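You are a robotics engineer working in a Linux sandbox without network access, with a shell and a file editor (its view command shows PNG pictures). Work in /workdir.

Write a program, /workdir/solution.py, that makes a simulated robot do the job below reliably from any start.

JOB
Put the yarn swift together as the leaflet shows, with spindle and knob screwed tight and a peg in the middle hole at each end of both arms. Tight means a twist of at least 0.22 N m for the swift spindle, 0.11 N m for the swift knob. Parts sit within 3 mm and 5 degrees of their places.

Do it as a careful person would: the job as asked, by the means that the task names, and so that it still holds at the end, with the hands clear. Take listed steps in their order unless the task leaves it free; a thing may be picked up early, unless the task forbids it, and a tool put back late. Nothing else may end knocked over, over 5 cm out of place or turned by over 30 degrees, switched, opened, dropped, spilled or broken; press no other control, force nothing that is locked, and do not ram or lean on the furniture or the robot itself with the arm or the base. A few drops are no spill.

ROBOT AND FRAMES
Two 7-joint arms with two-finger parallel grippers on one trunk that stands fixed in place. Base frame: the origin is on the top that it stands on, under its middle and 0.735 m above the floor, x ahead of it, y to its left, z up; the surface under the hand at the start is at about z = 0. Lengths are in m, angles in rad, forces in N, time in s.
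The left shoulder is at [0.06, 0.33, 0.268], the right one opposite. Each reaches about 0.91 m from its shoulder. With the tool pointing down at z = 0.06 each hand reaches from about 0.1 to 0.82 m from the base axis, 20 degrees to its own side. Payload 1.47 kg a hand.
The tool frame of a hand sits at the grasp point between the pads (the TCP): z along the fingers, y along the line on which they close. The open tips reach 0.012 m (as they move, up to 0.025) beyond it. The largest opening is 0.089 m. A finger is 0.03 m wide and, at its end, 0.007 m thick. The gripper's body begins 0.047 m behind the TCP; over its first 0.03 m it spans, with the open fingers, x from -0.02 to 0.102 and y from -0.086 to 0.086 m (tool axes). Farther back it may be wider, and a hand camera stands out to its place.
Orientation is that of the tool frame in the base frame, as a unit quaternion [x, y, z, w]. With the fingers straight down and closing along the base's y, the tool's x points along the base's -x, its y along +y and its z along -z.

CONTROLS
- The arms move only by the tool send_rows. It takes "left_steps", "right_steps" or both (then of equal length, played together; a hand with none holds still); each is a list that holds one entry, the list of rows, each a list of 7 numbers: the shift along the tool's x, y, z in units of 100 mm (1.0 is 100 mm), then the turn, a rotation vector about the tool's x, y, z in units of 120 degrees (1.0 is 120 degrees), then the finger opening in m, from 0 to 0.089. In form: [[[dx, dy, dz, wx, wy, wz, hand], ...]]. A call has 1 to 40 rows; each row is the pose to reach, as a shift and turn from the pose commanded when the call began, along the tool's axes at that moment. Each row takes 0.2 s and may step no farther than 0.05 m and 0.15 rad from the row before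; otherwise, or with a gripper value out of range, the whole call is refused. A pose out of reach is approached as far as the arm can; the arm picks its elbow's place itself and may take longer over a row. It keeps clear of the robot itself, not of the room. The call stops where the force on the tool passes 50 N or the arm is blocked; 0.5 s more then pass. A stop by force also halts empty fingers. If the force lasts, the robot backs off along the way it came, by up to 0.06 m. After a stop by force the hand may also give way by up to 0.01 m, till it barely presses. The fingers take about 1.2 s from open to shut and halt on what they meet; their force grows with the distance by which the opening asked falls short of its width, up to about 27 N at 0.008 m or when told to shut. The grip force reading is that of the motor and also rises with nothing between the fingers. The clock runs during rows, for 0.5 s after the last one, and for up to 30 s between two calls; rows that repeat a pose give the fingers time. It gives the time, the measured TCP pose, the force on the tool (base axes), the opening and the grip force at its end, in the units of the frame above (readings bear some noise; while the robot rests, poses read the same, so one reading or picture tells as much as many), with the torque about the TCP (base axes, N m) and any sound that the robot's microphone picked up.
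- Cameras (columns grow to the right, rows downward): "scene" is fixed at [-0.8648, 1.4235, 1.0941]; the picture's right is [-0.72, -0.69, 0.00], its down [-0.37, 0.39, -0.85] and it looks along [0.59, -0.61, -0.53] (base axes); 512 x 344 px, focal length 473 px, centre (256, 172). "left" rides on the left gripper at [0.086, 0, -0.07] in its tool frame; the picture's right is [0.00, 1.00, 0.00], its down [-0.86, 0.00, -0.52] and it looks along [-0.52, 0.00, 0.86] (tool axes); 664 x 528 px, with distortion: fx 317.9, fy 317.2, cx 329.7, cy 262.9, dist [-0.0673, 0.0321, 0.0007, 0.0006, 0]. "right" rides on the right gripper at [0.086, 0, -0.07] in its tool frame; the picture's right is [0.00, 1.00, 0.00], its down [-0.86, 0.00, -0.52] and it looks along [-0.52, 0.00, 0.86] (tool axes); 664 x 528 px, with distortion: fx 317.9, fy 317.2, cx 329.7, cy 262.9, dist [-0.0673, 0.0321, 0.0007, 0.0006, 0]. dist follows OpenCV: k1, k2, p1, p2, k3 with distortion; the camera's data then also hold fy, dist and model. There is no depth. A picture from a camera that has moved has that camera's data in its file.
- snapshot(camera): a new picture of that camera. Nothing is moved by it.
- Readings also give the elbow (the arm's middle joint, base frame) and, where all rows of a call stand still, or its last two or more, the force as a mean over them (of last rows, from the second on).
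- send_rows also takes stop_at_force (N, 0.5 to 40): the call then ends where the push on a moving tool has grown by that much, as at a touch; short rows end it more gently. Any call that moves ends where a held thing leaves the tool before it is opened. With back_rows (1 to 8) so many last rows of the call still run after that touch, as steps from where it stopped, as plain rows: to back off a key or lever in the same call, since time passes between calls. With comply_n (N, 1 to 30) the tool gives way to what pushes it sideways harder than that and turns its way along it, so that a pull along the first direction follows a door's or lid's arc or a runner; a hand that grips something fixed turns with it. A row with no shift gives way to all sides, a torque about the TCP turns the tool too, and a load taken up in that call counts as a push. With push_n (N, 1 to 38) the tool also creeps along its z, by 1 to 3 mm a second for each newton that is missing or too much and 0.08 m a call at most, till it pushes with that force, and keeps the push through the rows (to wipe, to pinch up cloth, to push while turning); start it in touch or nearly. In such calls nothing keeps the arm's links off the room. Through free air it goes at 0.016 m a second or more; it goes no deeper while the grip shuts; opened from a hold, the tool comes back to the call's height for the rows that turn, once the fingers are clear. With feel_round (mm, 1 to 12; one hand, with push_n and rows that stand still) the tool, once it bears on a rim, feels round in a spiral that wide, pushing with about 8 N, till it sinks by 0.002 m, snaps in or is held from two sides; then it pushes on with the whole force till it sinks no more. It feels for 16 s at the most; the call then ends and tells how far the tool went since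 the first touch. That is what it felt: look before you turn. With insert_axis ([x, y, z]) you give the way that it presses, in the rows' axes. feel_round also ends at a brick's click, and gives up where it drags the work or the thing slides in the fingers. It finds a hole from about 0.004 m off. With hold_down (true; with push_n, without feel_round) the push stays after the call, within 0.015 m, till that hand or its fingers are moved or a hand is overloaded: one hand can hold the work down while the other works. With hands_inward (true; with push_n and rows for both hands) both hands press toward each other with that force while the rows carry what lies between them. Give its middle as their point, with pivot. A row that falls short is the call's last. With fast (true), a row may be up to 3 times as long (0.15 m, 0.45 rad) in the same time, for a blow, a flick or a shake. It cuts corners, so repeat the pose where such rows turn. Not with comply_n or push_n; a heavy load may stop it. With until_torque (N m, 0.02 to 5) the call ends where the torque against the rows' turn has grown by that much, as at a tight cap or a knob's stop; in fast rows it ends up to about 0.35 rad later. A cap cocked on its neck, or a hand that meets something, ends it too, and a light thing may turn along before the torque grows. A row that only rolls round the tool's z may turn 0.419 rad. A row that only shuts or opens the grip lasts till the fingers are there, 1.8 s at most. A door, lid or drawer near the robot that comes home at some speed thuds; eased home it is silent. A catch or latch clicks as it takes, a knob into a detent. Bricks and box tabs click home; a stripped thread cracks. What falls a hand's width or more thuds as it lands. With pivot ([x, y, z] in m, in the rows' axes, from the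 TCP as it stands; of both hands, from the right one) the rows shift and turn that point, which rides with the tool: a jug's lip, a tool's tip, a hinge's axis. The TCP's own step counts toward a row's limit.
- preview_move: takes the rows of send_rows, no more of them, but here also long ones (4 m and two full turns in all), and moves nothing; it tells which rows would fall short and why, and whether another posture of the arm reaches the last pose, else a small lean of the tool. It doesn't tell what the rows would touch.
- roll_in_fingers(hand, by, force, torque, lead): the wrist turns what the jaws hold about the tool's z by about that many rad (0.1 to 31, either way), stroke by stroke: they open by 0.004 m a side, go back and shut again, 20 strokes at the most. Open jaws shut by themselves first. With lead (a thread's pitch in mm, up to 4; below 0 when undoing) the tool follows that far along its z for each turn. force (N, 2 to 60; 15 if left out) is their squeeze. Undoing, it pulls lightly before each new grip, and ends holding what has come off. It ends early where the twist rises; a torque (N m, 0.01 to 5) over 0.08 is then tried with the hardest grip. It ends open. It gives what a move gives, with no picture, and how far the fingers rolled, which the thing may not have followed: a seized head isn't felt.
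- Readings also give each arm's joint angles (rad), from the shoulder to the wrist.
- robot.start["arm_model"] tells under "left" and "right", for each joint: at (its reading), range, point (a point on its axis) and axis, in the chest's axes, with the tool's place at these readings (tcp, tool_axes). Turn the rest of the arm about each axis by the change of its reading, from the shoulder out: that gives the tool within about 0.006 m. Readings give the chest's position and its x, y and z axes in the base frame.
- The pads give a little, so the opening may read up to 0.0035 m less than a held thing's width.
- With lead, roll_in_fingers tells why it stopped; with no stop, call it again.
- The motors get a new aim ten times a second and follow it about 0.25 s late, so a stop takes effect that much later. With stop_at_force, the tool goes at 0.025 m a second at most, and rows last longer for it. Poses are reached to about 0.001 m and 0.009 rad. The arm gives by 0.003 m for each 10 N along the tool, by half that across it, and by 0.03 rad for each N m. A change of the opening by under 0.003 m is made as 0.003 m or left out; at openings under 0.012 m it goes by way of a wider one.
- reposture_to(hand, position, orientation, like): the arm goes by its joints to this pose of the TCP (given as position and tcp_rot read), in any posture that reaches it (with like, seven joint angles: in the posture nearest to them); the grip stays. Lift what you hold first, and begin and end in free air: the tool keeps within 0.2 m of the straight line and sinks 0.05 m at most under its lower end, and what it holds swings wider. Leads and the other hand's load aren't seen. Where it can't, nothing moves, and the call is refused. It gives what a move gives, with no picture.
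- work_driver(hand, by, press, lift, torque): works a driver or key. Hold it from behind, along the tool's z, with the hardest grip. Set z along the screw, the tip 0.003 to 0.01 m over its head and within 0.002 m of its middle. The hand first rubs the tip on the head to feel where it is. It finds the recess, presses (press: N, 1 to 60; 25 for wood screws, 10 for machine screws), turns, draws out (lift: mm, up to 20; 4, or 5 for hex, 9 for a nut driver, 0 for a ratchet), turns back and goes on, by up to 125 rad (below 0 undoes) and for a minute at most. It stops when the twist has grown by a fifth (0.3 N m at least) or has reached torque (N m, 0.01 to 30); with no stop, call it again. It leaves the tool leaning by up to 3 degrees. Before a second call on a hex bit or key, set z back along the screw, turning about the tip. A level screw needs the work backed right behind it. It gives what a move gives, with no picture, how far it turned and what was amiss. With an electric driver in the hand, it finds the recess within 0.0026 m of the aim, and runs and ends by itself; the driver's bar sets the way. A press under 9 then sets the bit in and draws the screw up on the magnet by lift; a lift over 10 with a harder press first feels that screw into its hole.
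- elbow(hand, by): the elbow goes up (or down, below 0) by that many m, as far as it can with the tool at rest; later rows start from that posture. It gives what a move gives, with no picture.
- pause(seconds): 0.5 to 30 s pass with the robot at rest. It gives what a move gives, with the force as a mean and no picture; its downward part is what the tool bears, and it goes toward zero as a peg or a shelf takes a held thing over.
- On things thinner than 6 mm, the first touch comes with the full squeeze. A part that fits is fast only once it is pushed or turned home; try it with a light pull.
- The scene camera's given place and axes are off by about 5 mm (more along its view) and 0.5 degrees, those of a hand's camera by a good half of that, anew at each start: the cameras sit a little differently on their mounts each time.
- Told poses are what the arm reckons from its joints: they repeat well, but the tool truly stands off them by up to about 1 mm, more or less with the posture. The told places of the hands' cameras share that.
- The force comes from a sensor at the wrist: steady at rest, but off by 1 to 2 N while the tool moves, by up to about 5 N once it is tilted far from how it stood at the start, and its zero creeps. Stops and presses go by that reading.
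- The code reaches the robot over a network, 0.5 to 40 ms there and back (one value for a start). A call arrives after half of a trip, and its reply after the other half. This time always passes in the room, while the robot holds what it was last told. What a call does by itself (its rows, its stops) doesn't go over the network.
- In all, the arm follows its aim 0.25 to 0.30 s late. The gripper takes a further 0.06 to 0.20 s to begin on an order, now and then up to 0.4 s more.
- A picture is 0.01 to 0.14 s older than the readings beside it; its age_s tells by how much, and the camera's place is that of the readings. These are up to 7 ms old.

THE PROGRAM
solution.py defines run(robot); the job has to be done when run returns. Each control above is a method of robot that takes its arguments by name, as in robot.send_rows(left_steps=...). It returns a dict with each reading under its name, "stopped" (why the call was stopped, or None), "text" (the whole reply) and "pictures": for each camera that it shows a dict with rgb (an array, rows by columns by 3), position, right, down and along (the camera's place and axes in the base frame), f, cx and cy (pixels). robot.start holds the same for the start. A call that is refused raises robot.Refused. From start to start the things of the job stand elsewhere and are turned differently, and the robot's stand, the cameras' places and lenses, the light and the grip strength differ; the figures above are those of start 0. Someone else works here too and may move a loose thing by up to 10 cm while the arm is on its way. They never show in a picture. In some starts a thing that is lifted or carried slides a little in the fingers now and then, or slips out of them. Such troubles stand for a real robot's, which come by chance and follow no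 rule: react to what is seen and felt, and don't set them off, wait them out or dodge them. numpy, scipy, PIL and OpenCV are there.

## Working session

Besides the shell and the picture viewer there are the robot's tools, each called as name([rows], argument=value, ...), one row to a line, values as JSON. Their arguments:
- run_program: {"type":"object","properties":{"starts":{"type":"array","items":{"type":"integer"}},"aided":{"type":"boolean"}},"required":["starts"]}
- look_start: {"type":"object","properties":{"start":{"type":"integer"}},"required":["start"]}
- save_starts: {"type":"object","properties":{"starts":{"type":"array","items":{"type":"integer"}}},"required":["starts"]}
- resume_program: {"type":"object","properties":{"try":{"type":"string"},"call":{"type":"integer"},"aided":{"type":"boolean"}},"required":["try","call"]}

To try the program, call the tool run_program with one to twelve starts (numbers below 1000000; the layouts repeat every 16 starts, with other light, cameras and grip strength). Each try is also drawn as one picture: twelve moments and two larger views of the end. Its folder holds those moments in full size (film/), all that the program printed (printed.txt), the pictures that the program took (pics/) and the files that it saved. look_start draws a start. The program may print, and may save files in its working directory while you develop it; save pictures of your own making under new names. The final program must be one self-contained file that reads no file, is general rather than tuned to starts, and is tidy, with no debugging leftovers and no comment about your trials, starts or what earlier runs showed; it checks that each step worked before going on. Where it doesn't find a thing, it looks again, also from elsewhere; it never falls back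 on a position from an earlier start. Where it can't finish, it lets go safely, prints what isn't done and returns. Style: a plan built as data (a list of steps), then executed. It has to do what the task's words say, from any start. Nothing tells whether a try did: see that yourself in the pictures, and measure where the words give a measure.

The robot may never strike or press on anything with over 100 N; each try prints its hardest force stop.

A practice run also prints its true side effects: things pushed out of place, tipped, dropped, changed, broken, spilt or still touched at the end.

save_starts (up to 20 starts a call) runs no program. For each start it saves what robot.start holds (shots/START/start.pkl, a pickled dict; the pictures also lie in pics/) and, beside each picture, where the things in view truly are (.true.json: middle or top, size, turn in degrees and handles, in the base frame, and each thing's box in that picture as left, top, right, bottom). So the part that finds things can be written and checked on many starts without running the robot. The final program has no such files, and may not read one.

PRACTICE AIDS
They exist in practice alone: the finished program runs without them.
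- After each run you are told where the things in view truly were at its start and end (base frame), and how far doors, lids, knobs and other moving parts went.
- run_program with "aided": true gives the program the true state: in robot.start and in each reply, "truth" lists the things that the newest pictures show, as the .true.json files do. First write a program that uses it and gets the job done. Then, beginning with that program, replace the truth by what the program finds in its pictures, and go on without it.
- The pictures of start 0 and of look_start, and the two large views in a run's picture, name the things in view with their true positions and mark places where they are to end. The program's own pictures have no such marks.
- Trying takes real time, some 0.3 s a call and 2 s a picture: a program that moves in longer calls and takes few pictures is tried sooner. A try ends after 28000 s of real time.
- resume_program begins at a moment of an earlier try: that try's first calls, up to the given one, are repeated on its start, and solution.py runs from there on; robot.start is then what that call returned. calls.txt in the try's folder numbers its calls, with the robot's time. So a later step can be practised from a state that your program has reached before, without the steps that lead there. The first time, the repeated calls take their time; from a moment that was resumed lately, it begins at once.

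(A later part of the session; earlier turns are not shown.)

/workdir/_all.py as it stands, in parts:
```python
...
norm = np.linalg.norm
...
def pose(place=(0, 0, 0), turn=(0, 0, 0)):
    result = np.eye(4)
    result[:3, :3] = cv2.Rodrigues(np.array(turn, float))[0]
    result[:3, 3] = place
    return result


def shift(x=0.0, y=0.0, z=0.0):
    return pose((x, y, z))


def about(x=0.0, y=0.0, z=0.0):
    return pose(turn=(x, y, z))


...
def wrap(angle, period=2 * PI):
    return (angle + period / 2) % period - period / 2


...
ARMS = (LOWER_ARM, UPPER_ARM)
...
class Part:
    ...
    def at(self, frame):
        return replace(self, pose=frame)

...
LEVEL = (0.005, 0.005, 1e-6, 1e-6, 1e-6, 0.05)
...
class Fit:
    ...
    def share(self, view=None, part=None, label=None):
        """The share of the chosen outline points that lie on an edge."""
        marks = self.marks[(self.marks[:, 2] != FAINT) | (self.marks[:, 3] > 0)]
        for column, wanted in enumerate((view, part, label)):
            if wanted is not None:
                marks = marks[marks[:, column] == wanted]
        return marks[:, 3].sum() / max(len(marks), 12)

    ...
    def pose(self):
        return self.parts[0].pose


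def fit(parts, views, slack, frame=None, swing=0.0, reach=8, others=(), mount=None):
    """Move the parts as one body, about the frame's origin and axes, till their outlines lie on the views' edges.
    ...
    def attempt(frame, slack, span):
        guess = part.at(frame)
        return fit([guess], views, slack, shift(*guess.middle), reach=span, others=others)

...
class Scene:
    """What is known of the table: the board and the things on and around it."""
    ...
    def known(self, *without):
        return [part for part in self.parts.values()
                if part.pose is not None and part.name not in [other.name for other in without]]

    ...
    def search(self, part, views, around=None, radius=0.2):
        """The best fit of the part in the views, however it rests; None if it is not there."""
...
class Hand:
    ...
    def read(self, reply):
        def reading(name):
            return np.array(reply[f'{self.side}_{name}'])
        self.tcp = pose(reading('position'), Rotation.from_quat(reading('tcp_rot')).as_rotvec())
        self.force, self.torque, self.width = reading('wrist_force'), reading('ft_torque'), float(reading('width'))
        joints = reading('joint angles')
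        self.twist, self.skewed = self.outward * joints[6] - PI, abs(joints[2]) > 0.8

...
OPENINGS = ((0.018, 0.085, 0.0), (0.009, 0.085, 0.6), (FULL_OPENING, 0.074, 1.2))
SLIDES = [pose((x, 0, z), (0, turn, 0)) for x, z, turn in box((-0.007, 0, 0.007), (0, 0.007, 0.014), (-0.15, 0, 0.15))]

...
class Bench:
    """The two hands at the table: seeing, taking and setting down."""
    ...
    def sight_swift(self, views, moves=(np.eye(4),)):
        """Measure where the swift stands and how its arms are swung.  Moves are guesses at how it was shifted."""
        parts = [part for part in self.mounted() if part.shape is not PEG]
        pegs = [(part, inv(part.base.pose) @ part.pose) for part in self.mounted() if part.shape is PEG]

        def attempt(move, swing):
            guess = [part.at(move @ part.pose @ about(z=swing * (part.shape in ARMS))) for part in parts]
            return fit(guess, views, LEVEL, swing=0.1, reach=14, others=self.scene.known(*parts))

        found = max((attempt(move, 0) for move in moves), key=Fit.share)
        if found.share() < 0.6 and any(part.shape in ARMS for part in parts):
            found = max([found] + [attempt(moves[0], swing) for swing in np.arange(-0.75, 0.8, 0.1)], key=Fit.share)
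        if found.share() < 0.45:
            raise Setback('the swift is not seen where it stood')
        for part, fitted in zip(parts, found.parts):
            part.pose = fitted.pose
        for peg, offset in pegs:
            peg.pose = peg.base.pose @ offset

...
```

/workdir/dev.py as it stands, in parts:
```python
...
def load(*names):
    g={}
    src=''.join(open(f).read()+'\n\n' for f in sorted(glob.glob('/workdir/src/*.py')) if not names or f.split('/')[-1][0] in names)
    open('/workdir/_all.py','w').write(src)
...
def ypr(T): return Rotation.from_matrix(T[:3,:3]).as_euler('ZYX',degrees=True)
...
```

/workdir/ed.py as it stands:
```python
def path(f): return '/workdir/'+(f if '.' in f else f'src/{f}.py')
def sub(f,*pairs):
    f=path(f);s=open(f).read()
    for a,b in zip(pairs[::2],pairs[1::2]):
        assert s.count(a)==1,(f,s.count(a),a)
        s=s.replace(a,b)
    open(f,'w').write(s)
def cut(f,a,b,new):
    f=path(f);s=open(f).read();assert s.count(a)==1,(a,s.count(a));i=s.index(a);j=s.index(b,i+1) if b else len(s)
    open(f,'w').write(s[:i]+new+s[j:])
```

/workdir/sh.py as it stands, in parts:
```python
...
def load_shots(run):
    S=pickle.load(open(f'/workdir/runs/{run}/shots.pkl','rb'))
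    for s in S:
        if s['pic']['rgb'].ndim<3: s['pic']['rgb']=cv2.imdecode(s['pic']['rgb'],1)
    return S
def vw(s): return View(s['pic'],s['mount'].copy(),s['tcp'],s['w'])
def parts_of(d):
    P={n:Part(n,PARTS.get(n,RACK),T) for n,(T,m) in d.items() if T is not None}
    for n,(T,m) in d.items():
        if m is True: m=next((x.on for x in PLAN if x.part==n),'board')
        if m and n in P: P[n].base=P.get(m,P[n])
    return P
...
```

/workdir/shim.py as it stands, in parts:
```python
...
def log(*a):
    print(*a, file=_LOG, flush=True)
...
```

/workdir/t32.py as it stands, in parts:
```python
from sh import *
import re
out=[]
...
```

resume_program(try="037_start47", call=293)

```text
start 47: the program ran to its end; ended at 636 s after 11 calls; force stops 0; side effects: swift ring0 is still touched; picture: runs/038_start47/film.png
truly, at the start (base frame, m): upper swift foot middle [0.354, 0.211, 0.02], turned -73.0 degrees; bearing ring middle [0.24, 0.366, 0.013], turned 83.0 degrees; swift arm middle [0.455, 0.195, 0.018], turned -90.0 degrees; swift arm middle [0.455, -0.295, 0.018], turned -90.0 degrees; swift peg middle [0.34, -0.31, 0.062], turned -90.0 degrees; swift peg middle [0.34, -0.358, 0.062], turned -90.0 degrees; swift peg middle [0.34, -0.406, 0.062], turned -90.0 degrees; swift peg middle [0.34, -0.454, 0.062], turned -90.0 degrees; swift spindle middle [0.233, -0.01, 0.026], turned 3.0 degrees; swift knob middle [0.298, -0.361, 0.021], turned 79.0 degrees; yarn swift leaflet middle [0.608, -0.074, 0.133], turned -90.0 degrees; lower swift foot middle [0.34, -0.05, 0.02], turned -90.0 degrees; green work board middle [0.34, -0.05, 0.014], turned -90.0 degrees
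truly, at the end (base frame, m): upper swift foot middle [0.342, -0.048, 0.02], turned -180.0 degrees; bearing ring middle [0.06, 0.249, 0.004], turned 169.0 degrees; swift arm middle [0.342, -0.048, 0.072], turned -90.0 degrees; swift arm middle [0.342, -0.048, 0.072], turned -180.0 degrees; swift peg middle [0.34, -0.31, 0.062], turned -90.0 degrees; swift peg middle [0.34, -0.358, 0.062], turned -90.0 degrees; swift peg middle [0.34, -0.406, 0.062], turned -90.0 degrees; swift peg middle [0.34, -0.454, 0.062], turned -90.0 degrees; swift spindle middle [0.342, -0.048, 0.057], turned 135.0 degrees; swift knob middle [0.298, -0.361, 0.021], turned 79.0 degrees; lower swift foot middle [0.342, -0.048, 0.02], turned -91.0 degrees; green work board middle [0.34, -0.05, 0.014], turned -90.0 degrees
back20 [0.067 0.222 0.04 ] every row is in reach
back30 [0.069 0.214 0.045] every row is in reach
back48 [0.073 0.2   0.056] every row is in reach
back70 [0.078 0.183 0.069] every row is in reach
back100 [0.084 0.159 0.086] every row is in reach
out15 up45 [0.066 0.223 0.073]  (row 1: the arm would meet the robot's body; short by 0.046 m and 0.0 rad; another posture of the arm reaches the l
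out22 up40 [0.068 0.216 0.068]  (row 1: the arm would meet the robot's body; short by 0.044 m and 0.0 rad; another posture of the arm reaches the l
out32 up36 [0.07  0.206 0.064]  (row 1: the arm would meet the robot's body; short by 0.045 m and 0.0 rad; another posture of the arm reaches the l
out45 up15 [0.073 0.194 0.043] every row is in reach
out60 up40 [0.076 0.179 0.068] every row is in reach
out30 up80 [0.069 0.208 0.108]  (row 1: the arm would meet the robot's body; short by 0.084 m and 0.0 rad; another posture of the arm reaches the l
```

```bash
cd /workdir && cat > t36.py <<'E'
import sys,re,glob,pickle,numpy as np
for d in sorted(glob.glob(f'runs/{sys.argv[1]}_*')):
    S=pickle.load(open(d+'/shots.pkl','rb'));steps={int(c):k for k,c in re.findall(r'=== STEP (\w+) call (\d+)',open(d+'/log.txt').read())}
    out=[];ref=None;b0=None;last=None;bl=None
    for s in S:
        T={x['name']:x for x in s['truth'] or []};k=[v for c,v in steps.items() if c<s['call']][-1]
        f=T.get('lower swift foot') or (T.get('upper swift foot') if int(k.split('r')[0])>1 else None);b=T.get('green work board')
        if b: b0=b0 or b;bl=b
        if f:
            ref=ref or f;e=tuple(int(round(1000*(f['centre'][i]-ref['centre'][i]))) for i in (0,1))
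            if e!=last: out.append('%s:%d,%d'%(k,*e));last=e
    st=pickle.load(open(d+'/state_1.pkl','rb'))
    o={x.split(':')[0]:x for x in out}
    print(d[-2:],'home err',((st['home'][:2,3]-ref['centre'][:2])*1000).round(1),' '.join(o.values()),'| board',np.round(1000*(np.array(bl['centre'])-b0['centre']))[:2])
E
python t36.py 037; python t36.py 032
```

```text
36 home err [-0.6  0.4] 0:0,0 5:-1,0 6:-2,-1 10:-2,0 11:-2,-1 15:-1,-1 18:-2,-1 | board [0. 0.]
39 home err [0.6 0.7] 0:0,0 2:-1,0 3:0,0 4:1,1 6:2,0 11:2,-1 12:1,0 14:2,0 | board [0. 0.]
41 home err [-0.2  0.4] 0:0,0 3:1,0 6:0,0 9:2,0 10:2,1 11:2,0 12:0,1 15:1,1 | board [0. 0.]
45 home err [0.4 0.3] 0:0,0 2:0,1 3:0,0 6:0,0 7:1,1 8:-1,1 10:-1,0 11:-1,-1 15:0,-1 | board [1. 0.]
47 home err [1.1 0.4] 0:0,0 2:0,1 6:-1,1 6r1:0,1 7:1,2 8:2,2 | board [0. 0.]
48 home err [ 0.  -0.7] 0:0,0 1:-1,0 2:0,-1 3:0,-2 4:0,0 6:-1,0 7:0,-1 8:0,-2 9:2,-2 11:4,-2 12:3,-2 15:4,-1 | board [1. 0.]
49 home err [0.2 0. ] 0:0,0 2:-1,0 3:-1,-1 4:0,0 6:-1,0 8:1,1 11:1,0 14:2,0 | board [0. 0.]
50 home err [ 0.3 -0. ] 0:0,0 1:2,-1 2:2,0 3:2,-1 4:1,-1 5:0,-1 6:0,0 | board [0. 0.]
51 home err [0.6 0. ] 0:0,0 2:1,0 6:0,0 7:0,1 10:0,2 11:2,2 | board [1. 0.]
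53 home err [0.2 1. ] 0:0,0 3:-1,-1 4:0,1 8:-1,1 | board [0. 0.]
59 home err [0.5 1.2] 0:0,0 1:-1,0 2:0,1 3:1,1 4:0,1 6:-1,1 7:0,1 9:2,1 11:3,1 12:2,0 | board [1. 0.]
62 home err [0.3 1.2] 0:0,0 2:0,-1 3:1,-2 4:1,1 6:0,1 7:0,0 9:2,0 11:3,-1 12:1,0 15:2,0 | board [1. 0.]
32 home err [0.5 0. ] 0:0,0 2:0,-1 3:0,-2 4:0,0 7:1,1 8:3,1 9:4,1 10:6,3 11:7,3 12:1,1 | board [1. 0.]
33 home err [-0.2  0.5] 0:0,0 1:1,0 2:0,-1 3:1,-1 6:0,0 10:-2,0 15:-1,1 | board [0. 0.]
34 home err [ 0.9 -0.4] 0:0,0 2:-2,0 3:0,-1 4:1,0 5:0,0 6:0,1 7:0,0 9:1,0 10:3,0 11:4,-1 12:1,-1 15:2,-1 | board [0. 0.]
36 home err [-0.8  0.5] 0:0,0 2:-1,0 3:-1,-1 4:-1,0 6:-2,1 7:2,4 10:2,5 11:2,4 12:0,1 15:1,1 18:1,1 18r1:1,1 18r2:1,1 | board [0. 0.]
38 home err [0.6 0.2] 0:0,0 1:0,-1 2:0,0 3:1,-2 4:0,0 6:1,0 15:1,1 | board [0. 0.]
39 home err [0.3 0.6] 0:0,0 1:1,0 3:1,-1 7:1,0 | board [0. 0.]
40 home err [0.8 0.5] 0:0,0 1:1,0 2:0,-1 3:0,0 6:0,-1 10:1,-1 10r1:-3,-3 11:-2,-4 12:-1,-1 | board [0. 0.]
41 home err [-0.1  0.4] 0:0,0 2r1:-1,0 4:0,0 6:-1,1 9:0,1 10:0,2 12:0,1 16:0,1 18:0,1 18r1:0,1 18r2:0,1 18r3:0,1 | board [0. 0.]
42 home err [0.2 0.3] 0:0,0 1:-1,0 2:0,-1 3:1,-1 6:0,-1 11:0,-2 12:0,-1 15:1,-1 | board [0. 0.]
44 home err [0.5 0.1] 0:0,0 4:1,0 5:1,1 7:2,3 10:1,3 11r1:2,4 12:1,-1 15:2,-1 | board [0. 1.]
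45 home err [0.4 0.1] 0:0,0 | board [0. 0.]
47 home err [0.8 0.6] 0:0,0 2:-1,0 4:0,0 5:0,1 6:-1,1 8:2,2 | board [0. 0.]
```

```bash
cd /workdir && for r in 48 51; do awk '/STEP 12 /,/STEP 15 /' runs/037_start$r/log.txt | grep -v "^      M" | sed "s/ T \[[^]]*\]//;s/ J\[[^]]*\]//;s/('lower arm.*)\], '/ /;s/  */ /g" | cut -c1-170; done
```

```text
=== STEP 12 call 374
=== centre knob
 #375 814s send r n5 [293.4 198.3 172.3] w46.4 F [-0.3 -0.3 0.2] 
 #376 815s send r n1 [293.4 198.3 172.4] w46.4 F [-0.3 -0.3 0.3] 
 #377 shot 57 right
 sight_swift ('sh0.79', [('lower foot', '0.98', '(293.2 198.0 9.0 y-89.4 t0.0)'), err [-0.8 -0. 0. ] true [0.294, 0.198, 0.02] y-90 t0') 0.7s
 #378 817s send r n3 [293.4 198.3 172.4] w46.4 F [-0.2 -0.3 0.2] 
 #379 820s send r n13 {'stop_at_force': 5} [293.3 197.7 122.6] w46.4 F [-0.4 -0.1 0.2] 
 #380 821s send r n1 [292.6 197.9 122.6] w31.6 F [-2.1 -0.3 0.6] 
 #381 822s send r n4 [292.5 198. 122.6] w31.6 F [ 2.4 -2. 0.4] 
 #382 824s send r n1 [289.9 199.3 122.4] w45.6 F [-0.2 -0.3 0.2] 
 #383 825s send r n5 [289.8 199.4 172.8] w45.6 F [ 0.1 0. -0.3] 
 #384 shot 58 right
 sight_swift ('sh0.80', [('lower foot', '0.93', '(293.1 198.1 9.0 y-89.6 t0.0)'), err [0.1 0.1 0. ] true [0.293, 0.198, 0.02] y-90 t0') 0.6s
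=== STEP 13 call 384
=== tighten knob
 first_in_reach to the knob: R [0.58, 1.16, 0.12, -3.1, 0.0, 0.0] c0.05 0.0s
 #386 827s send r n5 [293.6 198.4 172. ] w45.6 F [-0.3 -0.2 0. ] 
 #387 828s send r n1 [293.6 198.4 172. ] w48.8 F [-0.4 -0.3 0.1] 
 #388 shot 59 right
 sight_swift ('sh0.72', [('lower foot', '0.71', '(293.3 198.3 9.0 y-88.8 t0.0)'), err [0.3 0.3 0. ] true [0.293, 0.198, 0.02] y-90 t0') 0.6s
 #389 830s send r n3 [293.6 198.4 172. ] w48.8 F [-0.3 -0.3 0. ] 
 #390 833s send r n13 {'stop_at_force': 5} [293.4 197.9 121.5] w48.8 F [-0.2 -0.3 0.4] 
 #391 835s send r n1 [292.6 198.3 122. ] w32.0 F [-1.2 -1.2 1.2] 
 #392 845s send r n40 {'until_torque': 0.21, 'push_n': 10} [294.1 200.1 118.7] w31.6 F [-0.2 -0.6 0.4] stopped in row 34 (right hand): TORQUE
 #393 846s send r n1 [294.1 200.1 118.7] w46.4 F [-0.2 -0.3 0.2] 
 #394 848s send r n5 [294.2 200.3 168.9] w46.4 F [-0.1 0. 0. ] 
 #395 853s send r n22 [ 416.9 -406.2 179.7] w46.4 F [-0.2 0. 0.2] 
 #396 857s send r n17 [ 130.8 -742.3 330.4] w46.4 F [-0.1 0.1 0.2] 
=== STEP 14 call 396
=== square_arms 
=== STEP 15 call 396
=== STEP 12 call 423
=== centre knob
 #424 958s send r n22 [ 205.1 -722.6 315.4] w45.9 F [-0.2 1.1 0.3] 
 #425 960s send r n5 [ 130.6 -744.1 329.8] w45.9 F [0. 1.3 0. ] 
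 #426 965s send l n22 [478.4 138.3 206.2] w43.9 F [ 0.1 -0.8 0.3] 
 #427 967s send l n9 [343. -47.4 174.2] w43.9 F [ 0. -0.4 0.2] 
 #428 969s send l n1 [343. -47.4 174.1] w47.9 F [ 0. -0.4 0.2] 
 #429 shot 67 left
 sight_swift ('sh0.63', [('lower foot', '0.07', '(343.0 -48.0 9.0 y-91.4 t0.0)'), err [ 1. -0. -0.] true [0.342, -0.048, 0.02] y-89 t0') 0.6s
 #430 970s send l n3 [342.4 -48.1 174. ] w47.9 F [ 0.1 -0.4 0.1] 
 #431 974s send l n13 {'stop_at_force': 5} [343.4 -48.4 122.1] w47.9 F [ 0. -0.4 0.2] 
 #432 975s send l n1 [342.6 -48.9 122.2] w31.7 F [-1.8 -1.6 0.6] 
 #433 976s send l n4 [342.5 -49. 122.2] w31.7 F [2.4 0.5 0.3] 
 #434 978s send l n1 [340.7 -50.2 122.2] w45.5 F [ 0. -0.4 0.2] 
 #435 979s send l n5 [340.8 -50.5 172. ] w45.5 F [ 0.1 -0.4 0.2] 
 #436 shot 68 left
 sight_swift ('sh0.55', [('lower foot', '0.00', '(343.1 -53.6 9.0 y-88.2 t0.0)'), err [ 1.1 -5.6 -0. ] true [0.342, -0.048, 0.02] y-89 t0') 10.7s
 #437 996s send l n22 [331. 667.4 293.3] w45.5 F [-0.2 0. -0.5] 
 #438 999s send l n9 [131.1 744.3 331.7] w45.5 F [ 0. -0.4 0.1] 
=== STEP 13 call 438
=== tighten knob
 first_in_reach to the knob: R [0.4, 0.77, 0.12, -3.1, 0.0, 0.0] c0.75 0.0s
 #440 1004s send r n22 [ 388.4 -107.6 186. ] w45.9 F [0.3 1.2 0. ] 
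 #441 1005s send r n5 [343.3 -53.5 173.2] w45.9 F [-0.1 1.2 0.2] 
 #442 1007s send r n1 [343.3 -53.6 173.2] w49.2 F [-0.1 1.3 0.2] 
 #443 shot 69 right
 sight_swift ('sh0.90', [('lower foot', '0.79', '(342.0 -47.8 9.0 y-89.0 t0.0)'), err [-0. 0.2 -0. ] true [0.342, -0.048, 0.02] y-89 t0') 0.6s
 #444 1008s send r n3 [342. -47.4 173.6] w49.2 F [-0.1 1.5 0.1] 
 #445 1012s send r n13 {'stop_at_force': 5} [342.7 -47.7 122.9] w49.2 F [0. 1.4 0.1] 
 #446 1013s send r n1 [342.4 -47.6 122.9] w32.0 F [-1.1 2.4 0.3] 
 #447 1027s send r n40 {'until_torque': 0.21, 'push_n': 10} [344.4 -46.9 114.8] w32.0 F [ 1.9 -0.5 8.7] 
 #448 1029s send r n1 [344.3 -47. 114.8] w45.9 F [0.1 1.4 0.2] 
 #449 1030s send r n6 [339.8 -48.8 118.1] w45.9 F [-0.2 1.2 0.3] 
 #450 1032s send r n1 [340.3 -49.2 118.3] w31.7 F [ 1.8 -0.2 0.4] 
 #451 1037s send r n40 {'until_torque': 0.16, 'push_n': 10} [341.2 -47.7 116.3] w31.7 F [0.8 0.6 0.8] stopped in row 14 (right hand): TORQUE
 #452 1038s send r n1 [341.2 -47.7 116.2] w46.5 F [-0.1 1.5 0.3] 
 #453 1040s send r n5 [341.1 -48.2 166.4] w46.5 F [0.1 1.6 0. ] 
 #454 1045s send r n22 [ 204.9 -722.1 316.3] w46.5 F [0. 1.5 0.4] 
 #455 1048s send r n5 [ 131.8 -743.9 330.1] w46.5 F [-0.2 1.4 0.2] 
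=== STEP 14 call 455
=== square_arms 
=== STEP 15 call 455
```

```bash
cd /workdir && python sh.py 037_start51 67 68; grep -h "sight_swift" runs/037_*/log.txt | python -c "
import sys,re,numpy as np
R=[]
for l in sys.stdin:
    m=re.search(r\"sh([\d.]+)'.*err \[([^]]*)\]\",l)
    if m: R.append((float(m.group(1)),np.linalg.norm([float(x) for x in m.group(2).split()])))
R=np.array(R);print(len(R))
for a,b in((0,.6),(.6,.7),(.7,.8),(.8,.9),(.9,1.1)):
    e=R[(R[:,0]>=a)&(R[:,0]<b),1];print(a,b,len(e),np.median(e).round(1),np.sort(e)[-5:].round(1))"
```

```text
419
0 0.6 3 0.5 [0.2 0.5 5.7]
0.6 0.7 17 0.9 [1.  1.2 1.2 1.3 1.8]
0.7 0.8 58 0.8 [1.4 1.5 1.5 1.6 1.9]
0.8 0.9 140 0.7 [1.8 1.9 1.9 2.  2. ]
0.9 1.1 201 0.6 [1.7 1.7 1.7 1.8 2.3]
```

View /workdir/pics/a.png

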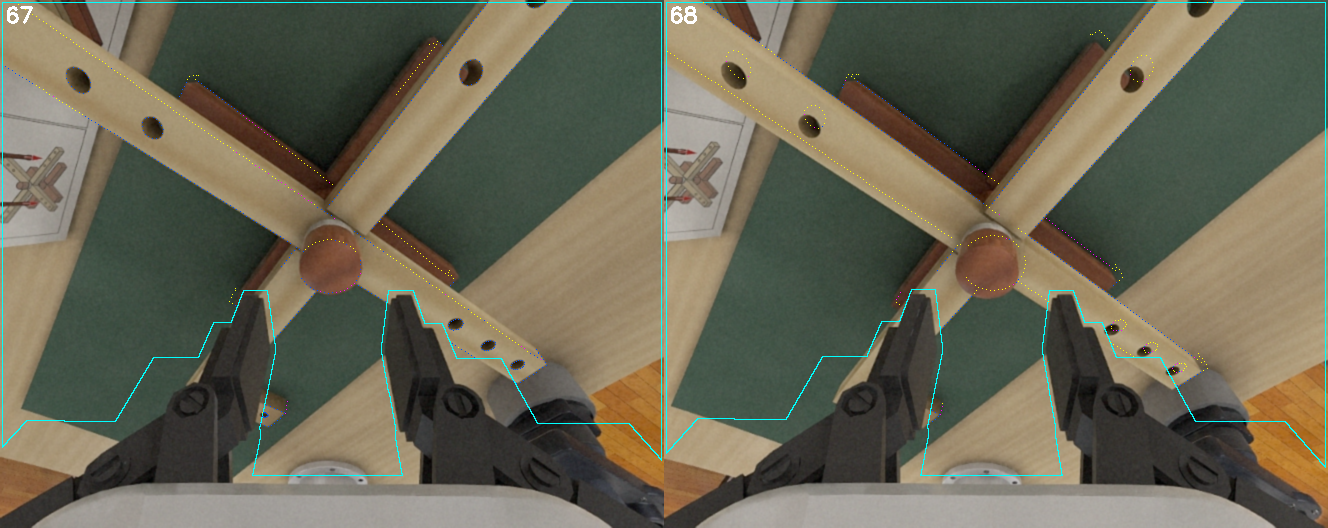

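```bash
cd /workdir && python - <<'E'
from ed import *
cut('e_work','''        def attempt(move, swing):''','''        if found.share() < 0.45:''','''        def attempt(move, swing=0.0, reach=14):
            guess = [part.at(move @ part.pose @ about(z=swing * (part.shape in ARMS))) for part in parts]
            return fit(guess, views, LEVEL, swing=0.1, reach=reach, others=self.scene.known(*parts))

        found = max(map(attempt, moves), key=Fit.share)
        if found.share() < 0.82:    # a wide search may take one long edge of a bar for another
            found = max([found] + [attempt(nudge, reach=4) for nudge in NUDGES], key=Fit.share)
        if found.share() < 0.6 and any(part.shape in ARMS for part in parts):
            found = max([found] + [attempt(moves[0], swing) for swing in np.arange(-0.75, 0.8, 0.1)], key=Fit.share)
''')
sub('e_work',"SLIDES = [","NUDGES = [shift(0.002 * x, 0.002 * y) for x, y in ((0, 0), (1, 1), (1, -1), (-1, 1), (-1, -1))]\nSLIDES = [")
E
cat > t37.py <<'E'
from sh import *
import re
for d in sorted(glob.glob('runs/037_*'))[int(sys.argv[1])::2]:
    S=None
    for l in open(d+'/log.txt'):
        m=re.search(r'shot (\d+)',l)
        if m: cur=int(m.group(1))
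        m=re.search(r"sight_swift \('sh([\d.]+)'",l)
        if m and float(m.group(1))<0.76:
            S=S or load_shots(d[5:]);s=S[cur];P=parts_of(s['before']);B=Bench.__new__(Bench);B.scene=Scene(P.values())
            T=[x for x in s['truth'] if 'swift foot' in x['name']]
            if not T: continue
            F=[];f0=_all.fit
            def ff(*a,**k): F.append(f0(*a,**k));return F[-1]
            _all.fit=ff;B.sight_swift([vw(s)]);_all.fit=f0
            def e(f): return 'sh%.2f %.1f y%.1f'%(f.share(),1000*norm(f.pose[:2,3]-T[0]['centre'][:2]),wrap(ypr(f.pose)[0]-T[0]['yaw'],90))
            print(d[-2:],cur,e(F[0]),'->',e(max(F,key=Fit.share)),flush=True)
E
sed -i 's/^import re$/import re,_all/' t37.py; python t37.py 0 > /tmp/o0.txt & sleep 3; python t37.py 1 > /tmp/o1.txt; wait; sort /tmp/o0.txt /tmp/o1.txt | paste - - 
```

```text
36 39 sh0.71 0.4 y0.6 -> sh0.71 0.4 y0.6	36 52 sh0.76 0.6 y-0.2 -> sh0.76 0.6 y-0.2
36 55 sh0.66 1.7 y-0.3 -> sh0.66 1.7 y-0.3	36 73 sh0.72 0.2 y0.4 -> sh0.73 0.2 y0.4
36 88 sh0.61 1.0 y2.6 -> sh0.63 1.0 y0.6	36 97 sh0.85 1.1 y0.5 -> sh0.85 1.1 y0.5
39 100 sh0.65 0.5 y2.7 -> sh0.65 0.5 y2.7	39 57 sh0.72 0.1 y-0.7 -> sh0.72 0.1 y-0.7
39 62 sh0.72 0.6 y-1.7 -> sh0.74 0.6 y0.0	39 63 sh0.68 0.9 y-2.0 -> sh0.70 0.9 y-0.1
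39 64 sh0.61 1.3 y-2.3 -> sh0.64 1.3 y-0.5	39 83 sh0.73 0.8 y0.2 -> sh0.73 0.8 y0.2
39 84 sh0.71 0.6 y0.3 -> sh0.71 0.6 y0.4	41 57 sh0.73 0.7 y2.6 -> sh0.77 0.7 y0.2
41 58 sh0.74 0.7 y2.4 -> sh0.74 0.7 y2.4	41 59 sh0.74 0.7 y2.6 -> sh0.80 0.6 y0.4
41 83 sh0.65 0.6 y0.2 -> sh0.65 0.6 y0.2	41 92 sh0.62 0.2 y0.2 -> sh0.62 0.2 y0.3
41 95 sh0.56 0.6 y3.3 -> sh0.57 0.5 y3.4	45 33 sh0.73 0.7 y0.4 -> sh0.74 0.7 y0.4
45 40 sh0.67 1.0 y0.3 -> sh0.69 1.0 y0.3	47 30 sh0.70 0.9 y-1.4 -> sh0.70 0.9 y-1.4
47 31 sh0.74 0.7 y-1.2 -> sh0.75 0.7 y-1.2	47 32 sh0.67 0.9 y-1.3 -> sh0.67 0.9 y-1.3
47 42 sh0.76 1.0 y-0.6 -> sh0.77 1.0 y-0.6	48 103 sh0.71 1.8 y-0.2 -> sh0.71 1.8 y-0.2
48 49 sh0.74 0.6 y0.4 -> sh0.74 0.6 y0.4	48 53 sh0.75 0.9 y0.4 -> sh0.75 0.9 y0.4
48 59 sh0.72 0.4 y1.2 -> sh0.72 0.4 y1.2	48 78 sh0.75 0.7 y-0.0 -> sh0.75 0.7 y-0.0
48 79 sh0.71 0.5 y-0.1 -> sh0.71 0.5 y-0.1	48 82 sh0.71 1.5 y0.2 -> sh0.71 1.5 y0.2
48 94 sh0.72 0.5 y0.3 -> sh0.73 0.5 y0.3	48 97 sh0.74 0.8 y-0.1 -> sh0.74 0.8 y-0.1
50 25 sh0.74 0.7 y0.3 -> sh0.74 0.7 y0.4	51 102 sh0.69 1.0 y2.6 -> sh0.73 1.0 y-0.5
51 64 sh0.66 1.0 y-2.3 -> sh0.68 1.0 y0.1	51 67 sh0.64 2.0 y-2.3 -> sh0.65 2.0 y0.1
51 68 sh0.51 3.0 y-1.3 -> sh0.65 2.1 y0.0	51 86 sh0.72 0.2 y-0.5 -> sh0.72 0.2 y-0.5
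51 87 sh0.68 0.4 y-0.5 -> sh0.68 0.4 y-0.5	62 30 sh0.70 0.6 y0.4 -> sh0.71 0.6 y0.4
62 38 sh0.73 0.6 y-0.3 -> sh0.74 0.6 y-0.3	62 46 sh0.60 0.2 y-0.4 -> sh0.60 0.2 y-0.4
62 47 sh0.62 0.4 y-0.4 -> sh0.62 0.4 y-0.3	62 50 sh0.62 0.2 y0.0 -> sh0.62 0.2 y0.0
62 52 sh0.69 0.3 y-0.3 -> sh0.71 0.3 y-0.3	62 88 sh0.75 1.4 y-0.3 -> sh0.75 1.4 y-0.3
```

```bash
cd /workdir && for d in runs/037_*; do echo -n "${d: -2}: "; grep -E "STEP (14|15|19|20) " $d/log.txt | awk '{printf "%s ",$5}'; echo; done | paste - - -;  awk '/STEP 19 /,/STEP 21 /' runs/037_start39/log.txt | grep -v "^      M" | sed "s/ T \[[^]]*\]//;s/ J\[[^]]*\]//;s/  */ /g;s/'//g;s/ t0.0//g" | cut -c1-220 | head -30
```

```text
36: 366 366 494 494 	39: 413 423 564 564 	41: 387 387 522 522 
45: 524 524 665 665 	47: 	48: 396 396 537 537 
49: 381 391 530 530 	50: 341 341 479 479 	51: 455 455 586 586 
53: 	59: 376 376 526 526 	62: 368 368 510 510 
=== STEP 19 call 564
=== square_arms 
=== STEP 20 call 564
=== inspect 
 #565 1109s send l n9 [287.2 130. 260. ] w32.9 F [ 0. -1.9 0. ] 
 #566 shot 104 left
 #567 1112s send l n13 [347.8 234.9 259.8] w32.9 F [-0.2 -1.7 0.1] 
 #568 shot 105 left
 sight_swift (sh0.87, [(lower foot, 0.75, (292.6 49.7 9.0 y-89.6)), (lower arm, 0.99, (292.6 49.7 63.4 y-91.5)), (upper arm, 0.86, (292.6 49.7 63.4 y-1.4))], err [ 0.6 -0.3 0. ] true [0.292, 0.05, 0.02] y-90 t0) 1.3s
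 in_place (peg 1, True, sh0.98, d0.2, (296.5 194.7 81.4 y-91.4 t0.1), err [0.5 0.7 0.9] true [0.296, 0.194, 0.115] y-29 t0) 0.1s
 #569 1119s send l n22 [128.8 742.8 333.5] w32.9 F [ 0. -1.4 0. ] 
 #570 1121s repo l n0 {hand: left, position: [0.1288, 0.7428, 0.3335], orientation: [0.7640997215209124, 0.6450841889803514, 0.0030003915766527956, -0.003000391576652774], like: [-1.4, -0.25, 0.0, 2.0, 0.0, 1.4, 0.0]} [1
 #571 1126s send r n22 [ 354.6 -128. 259.8] w32.9 F [-1.3 1.3 -0.7] 
 #572 1127s send r n3 [ 356.3 -128.8 260.3] w32.9 F [-1. 1.2 -0.8] 
 #573 shot 106 right
 #574 1130s send r n13 [254.5 -29.7 260.6] w32.9 F [-1.1 1.2 -0.8] 
 #575 shot 107 right
 sight_swift (sh0.83, [(lower foot, 0.89, (292.9 50.3 9.0 y-89.6)), (lower arm, 0.99, (292.9 50.3 63.4 y-91.4)), (upper arm, 0.79, (292.9 50.3 63.4 y-1.5))], err [0.9 0.3 0. ] true [0.292, 0.05, 0.02] y-90 t0) 1.3s
 in_place (peg 2, True, sh0.98, d0.9, (288.6 -95.1 81.4 y-91.4 t0.1), err [-0.3 -0.1 0.9] true [0.289, -0.095, 0.115] y-108 t0) 0.1s
 #576 1136s send r n22 [ 269.4 -682.5 318.3] w32.9 F [-1. 1. -1.1] 
 #577 1138s send r n7 [ 131.5 -743.5 330.8] w32.9 F [-1. 1. -0.9] 
 #578 1143s send l n22 [340.4 123.7 283. ] w32.9 F [ 0. -1.7 0.1] 
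 #579 1146s send l n12 [ 96.1 11.9 260.3] w32.9 F [-0.1 -1.9 0.2] 
 #580 shot 108 left
 #581 1149s send l n13 [214.7 50.5 260. ] w32.9 F [-0.1 -1.6 -0.1] 
 #582 shot 109 left
 sight_swift (sh0.80, [(lower foot, 0.68, (292.7 50.0 9.0 y-89.4)), (lower arm, 0.90, (292.7 50.0 63.4 y-91.5)), (upper arm, 0.78, (292.7 50.0 63.4 y-1.5))], err [0.7 0. 0. ] true [0.292, 0.05, 0.02] y-90 t0) 1.3s
 in_place (peg 3, True, sh0.90, d0.6, (147.3 53.9 81.4 y-1.5 t0.6), err [-0. -0.3 0.9] true [0.147, 0.054, 0.115] y-3 t0) 0.1s
 #583 1153s send l n9 [394.7 -44.6 260.2] w32.9 F [-0.2 -1.7 0.4] 
 #584 shot 110 left
```

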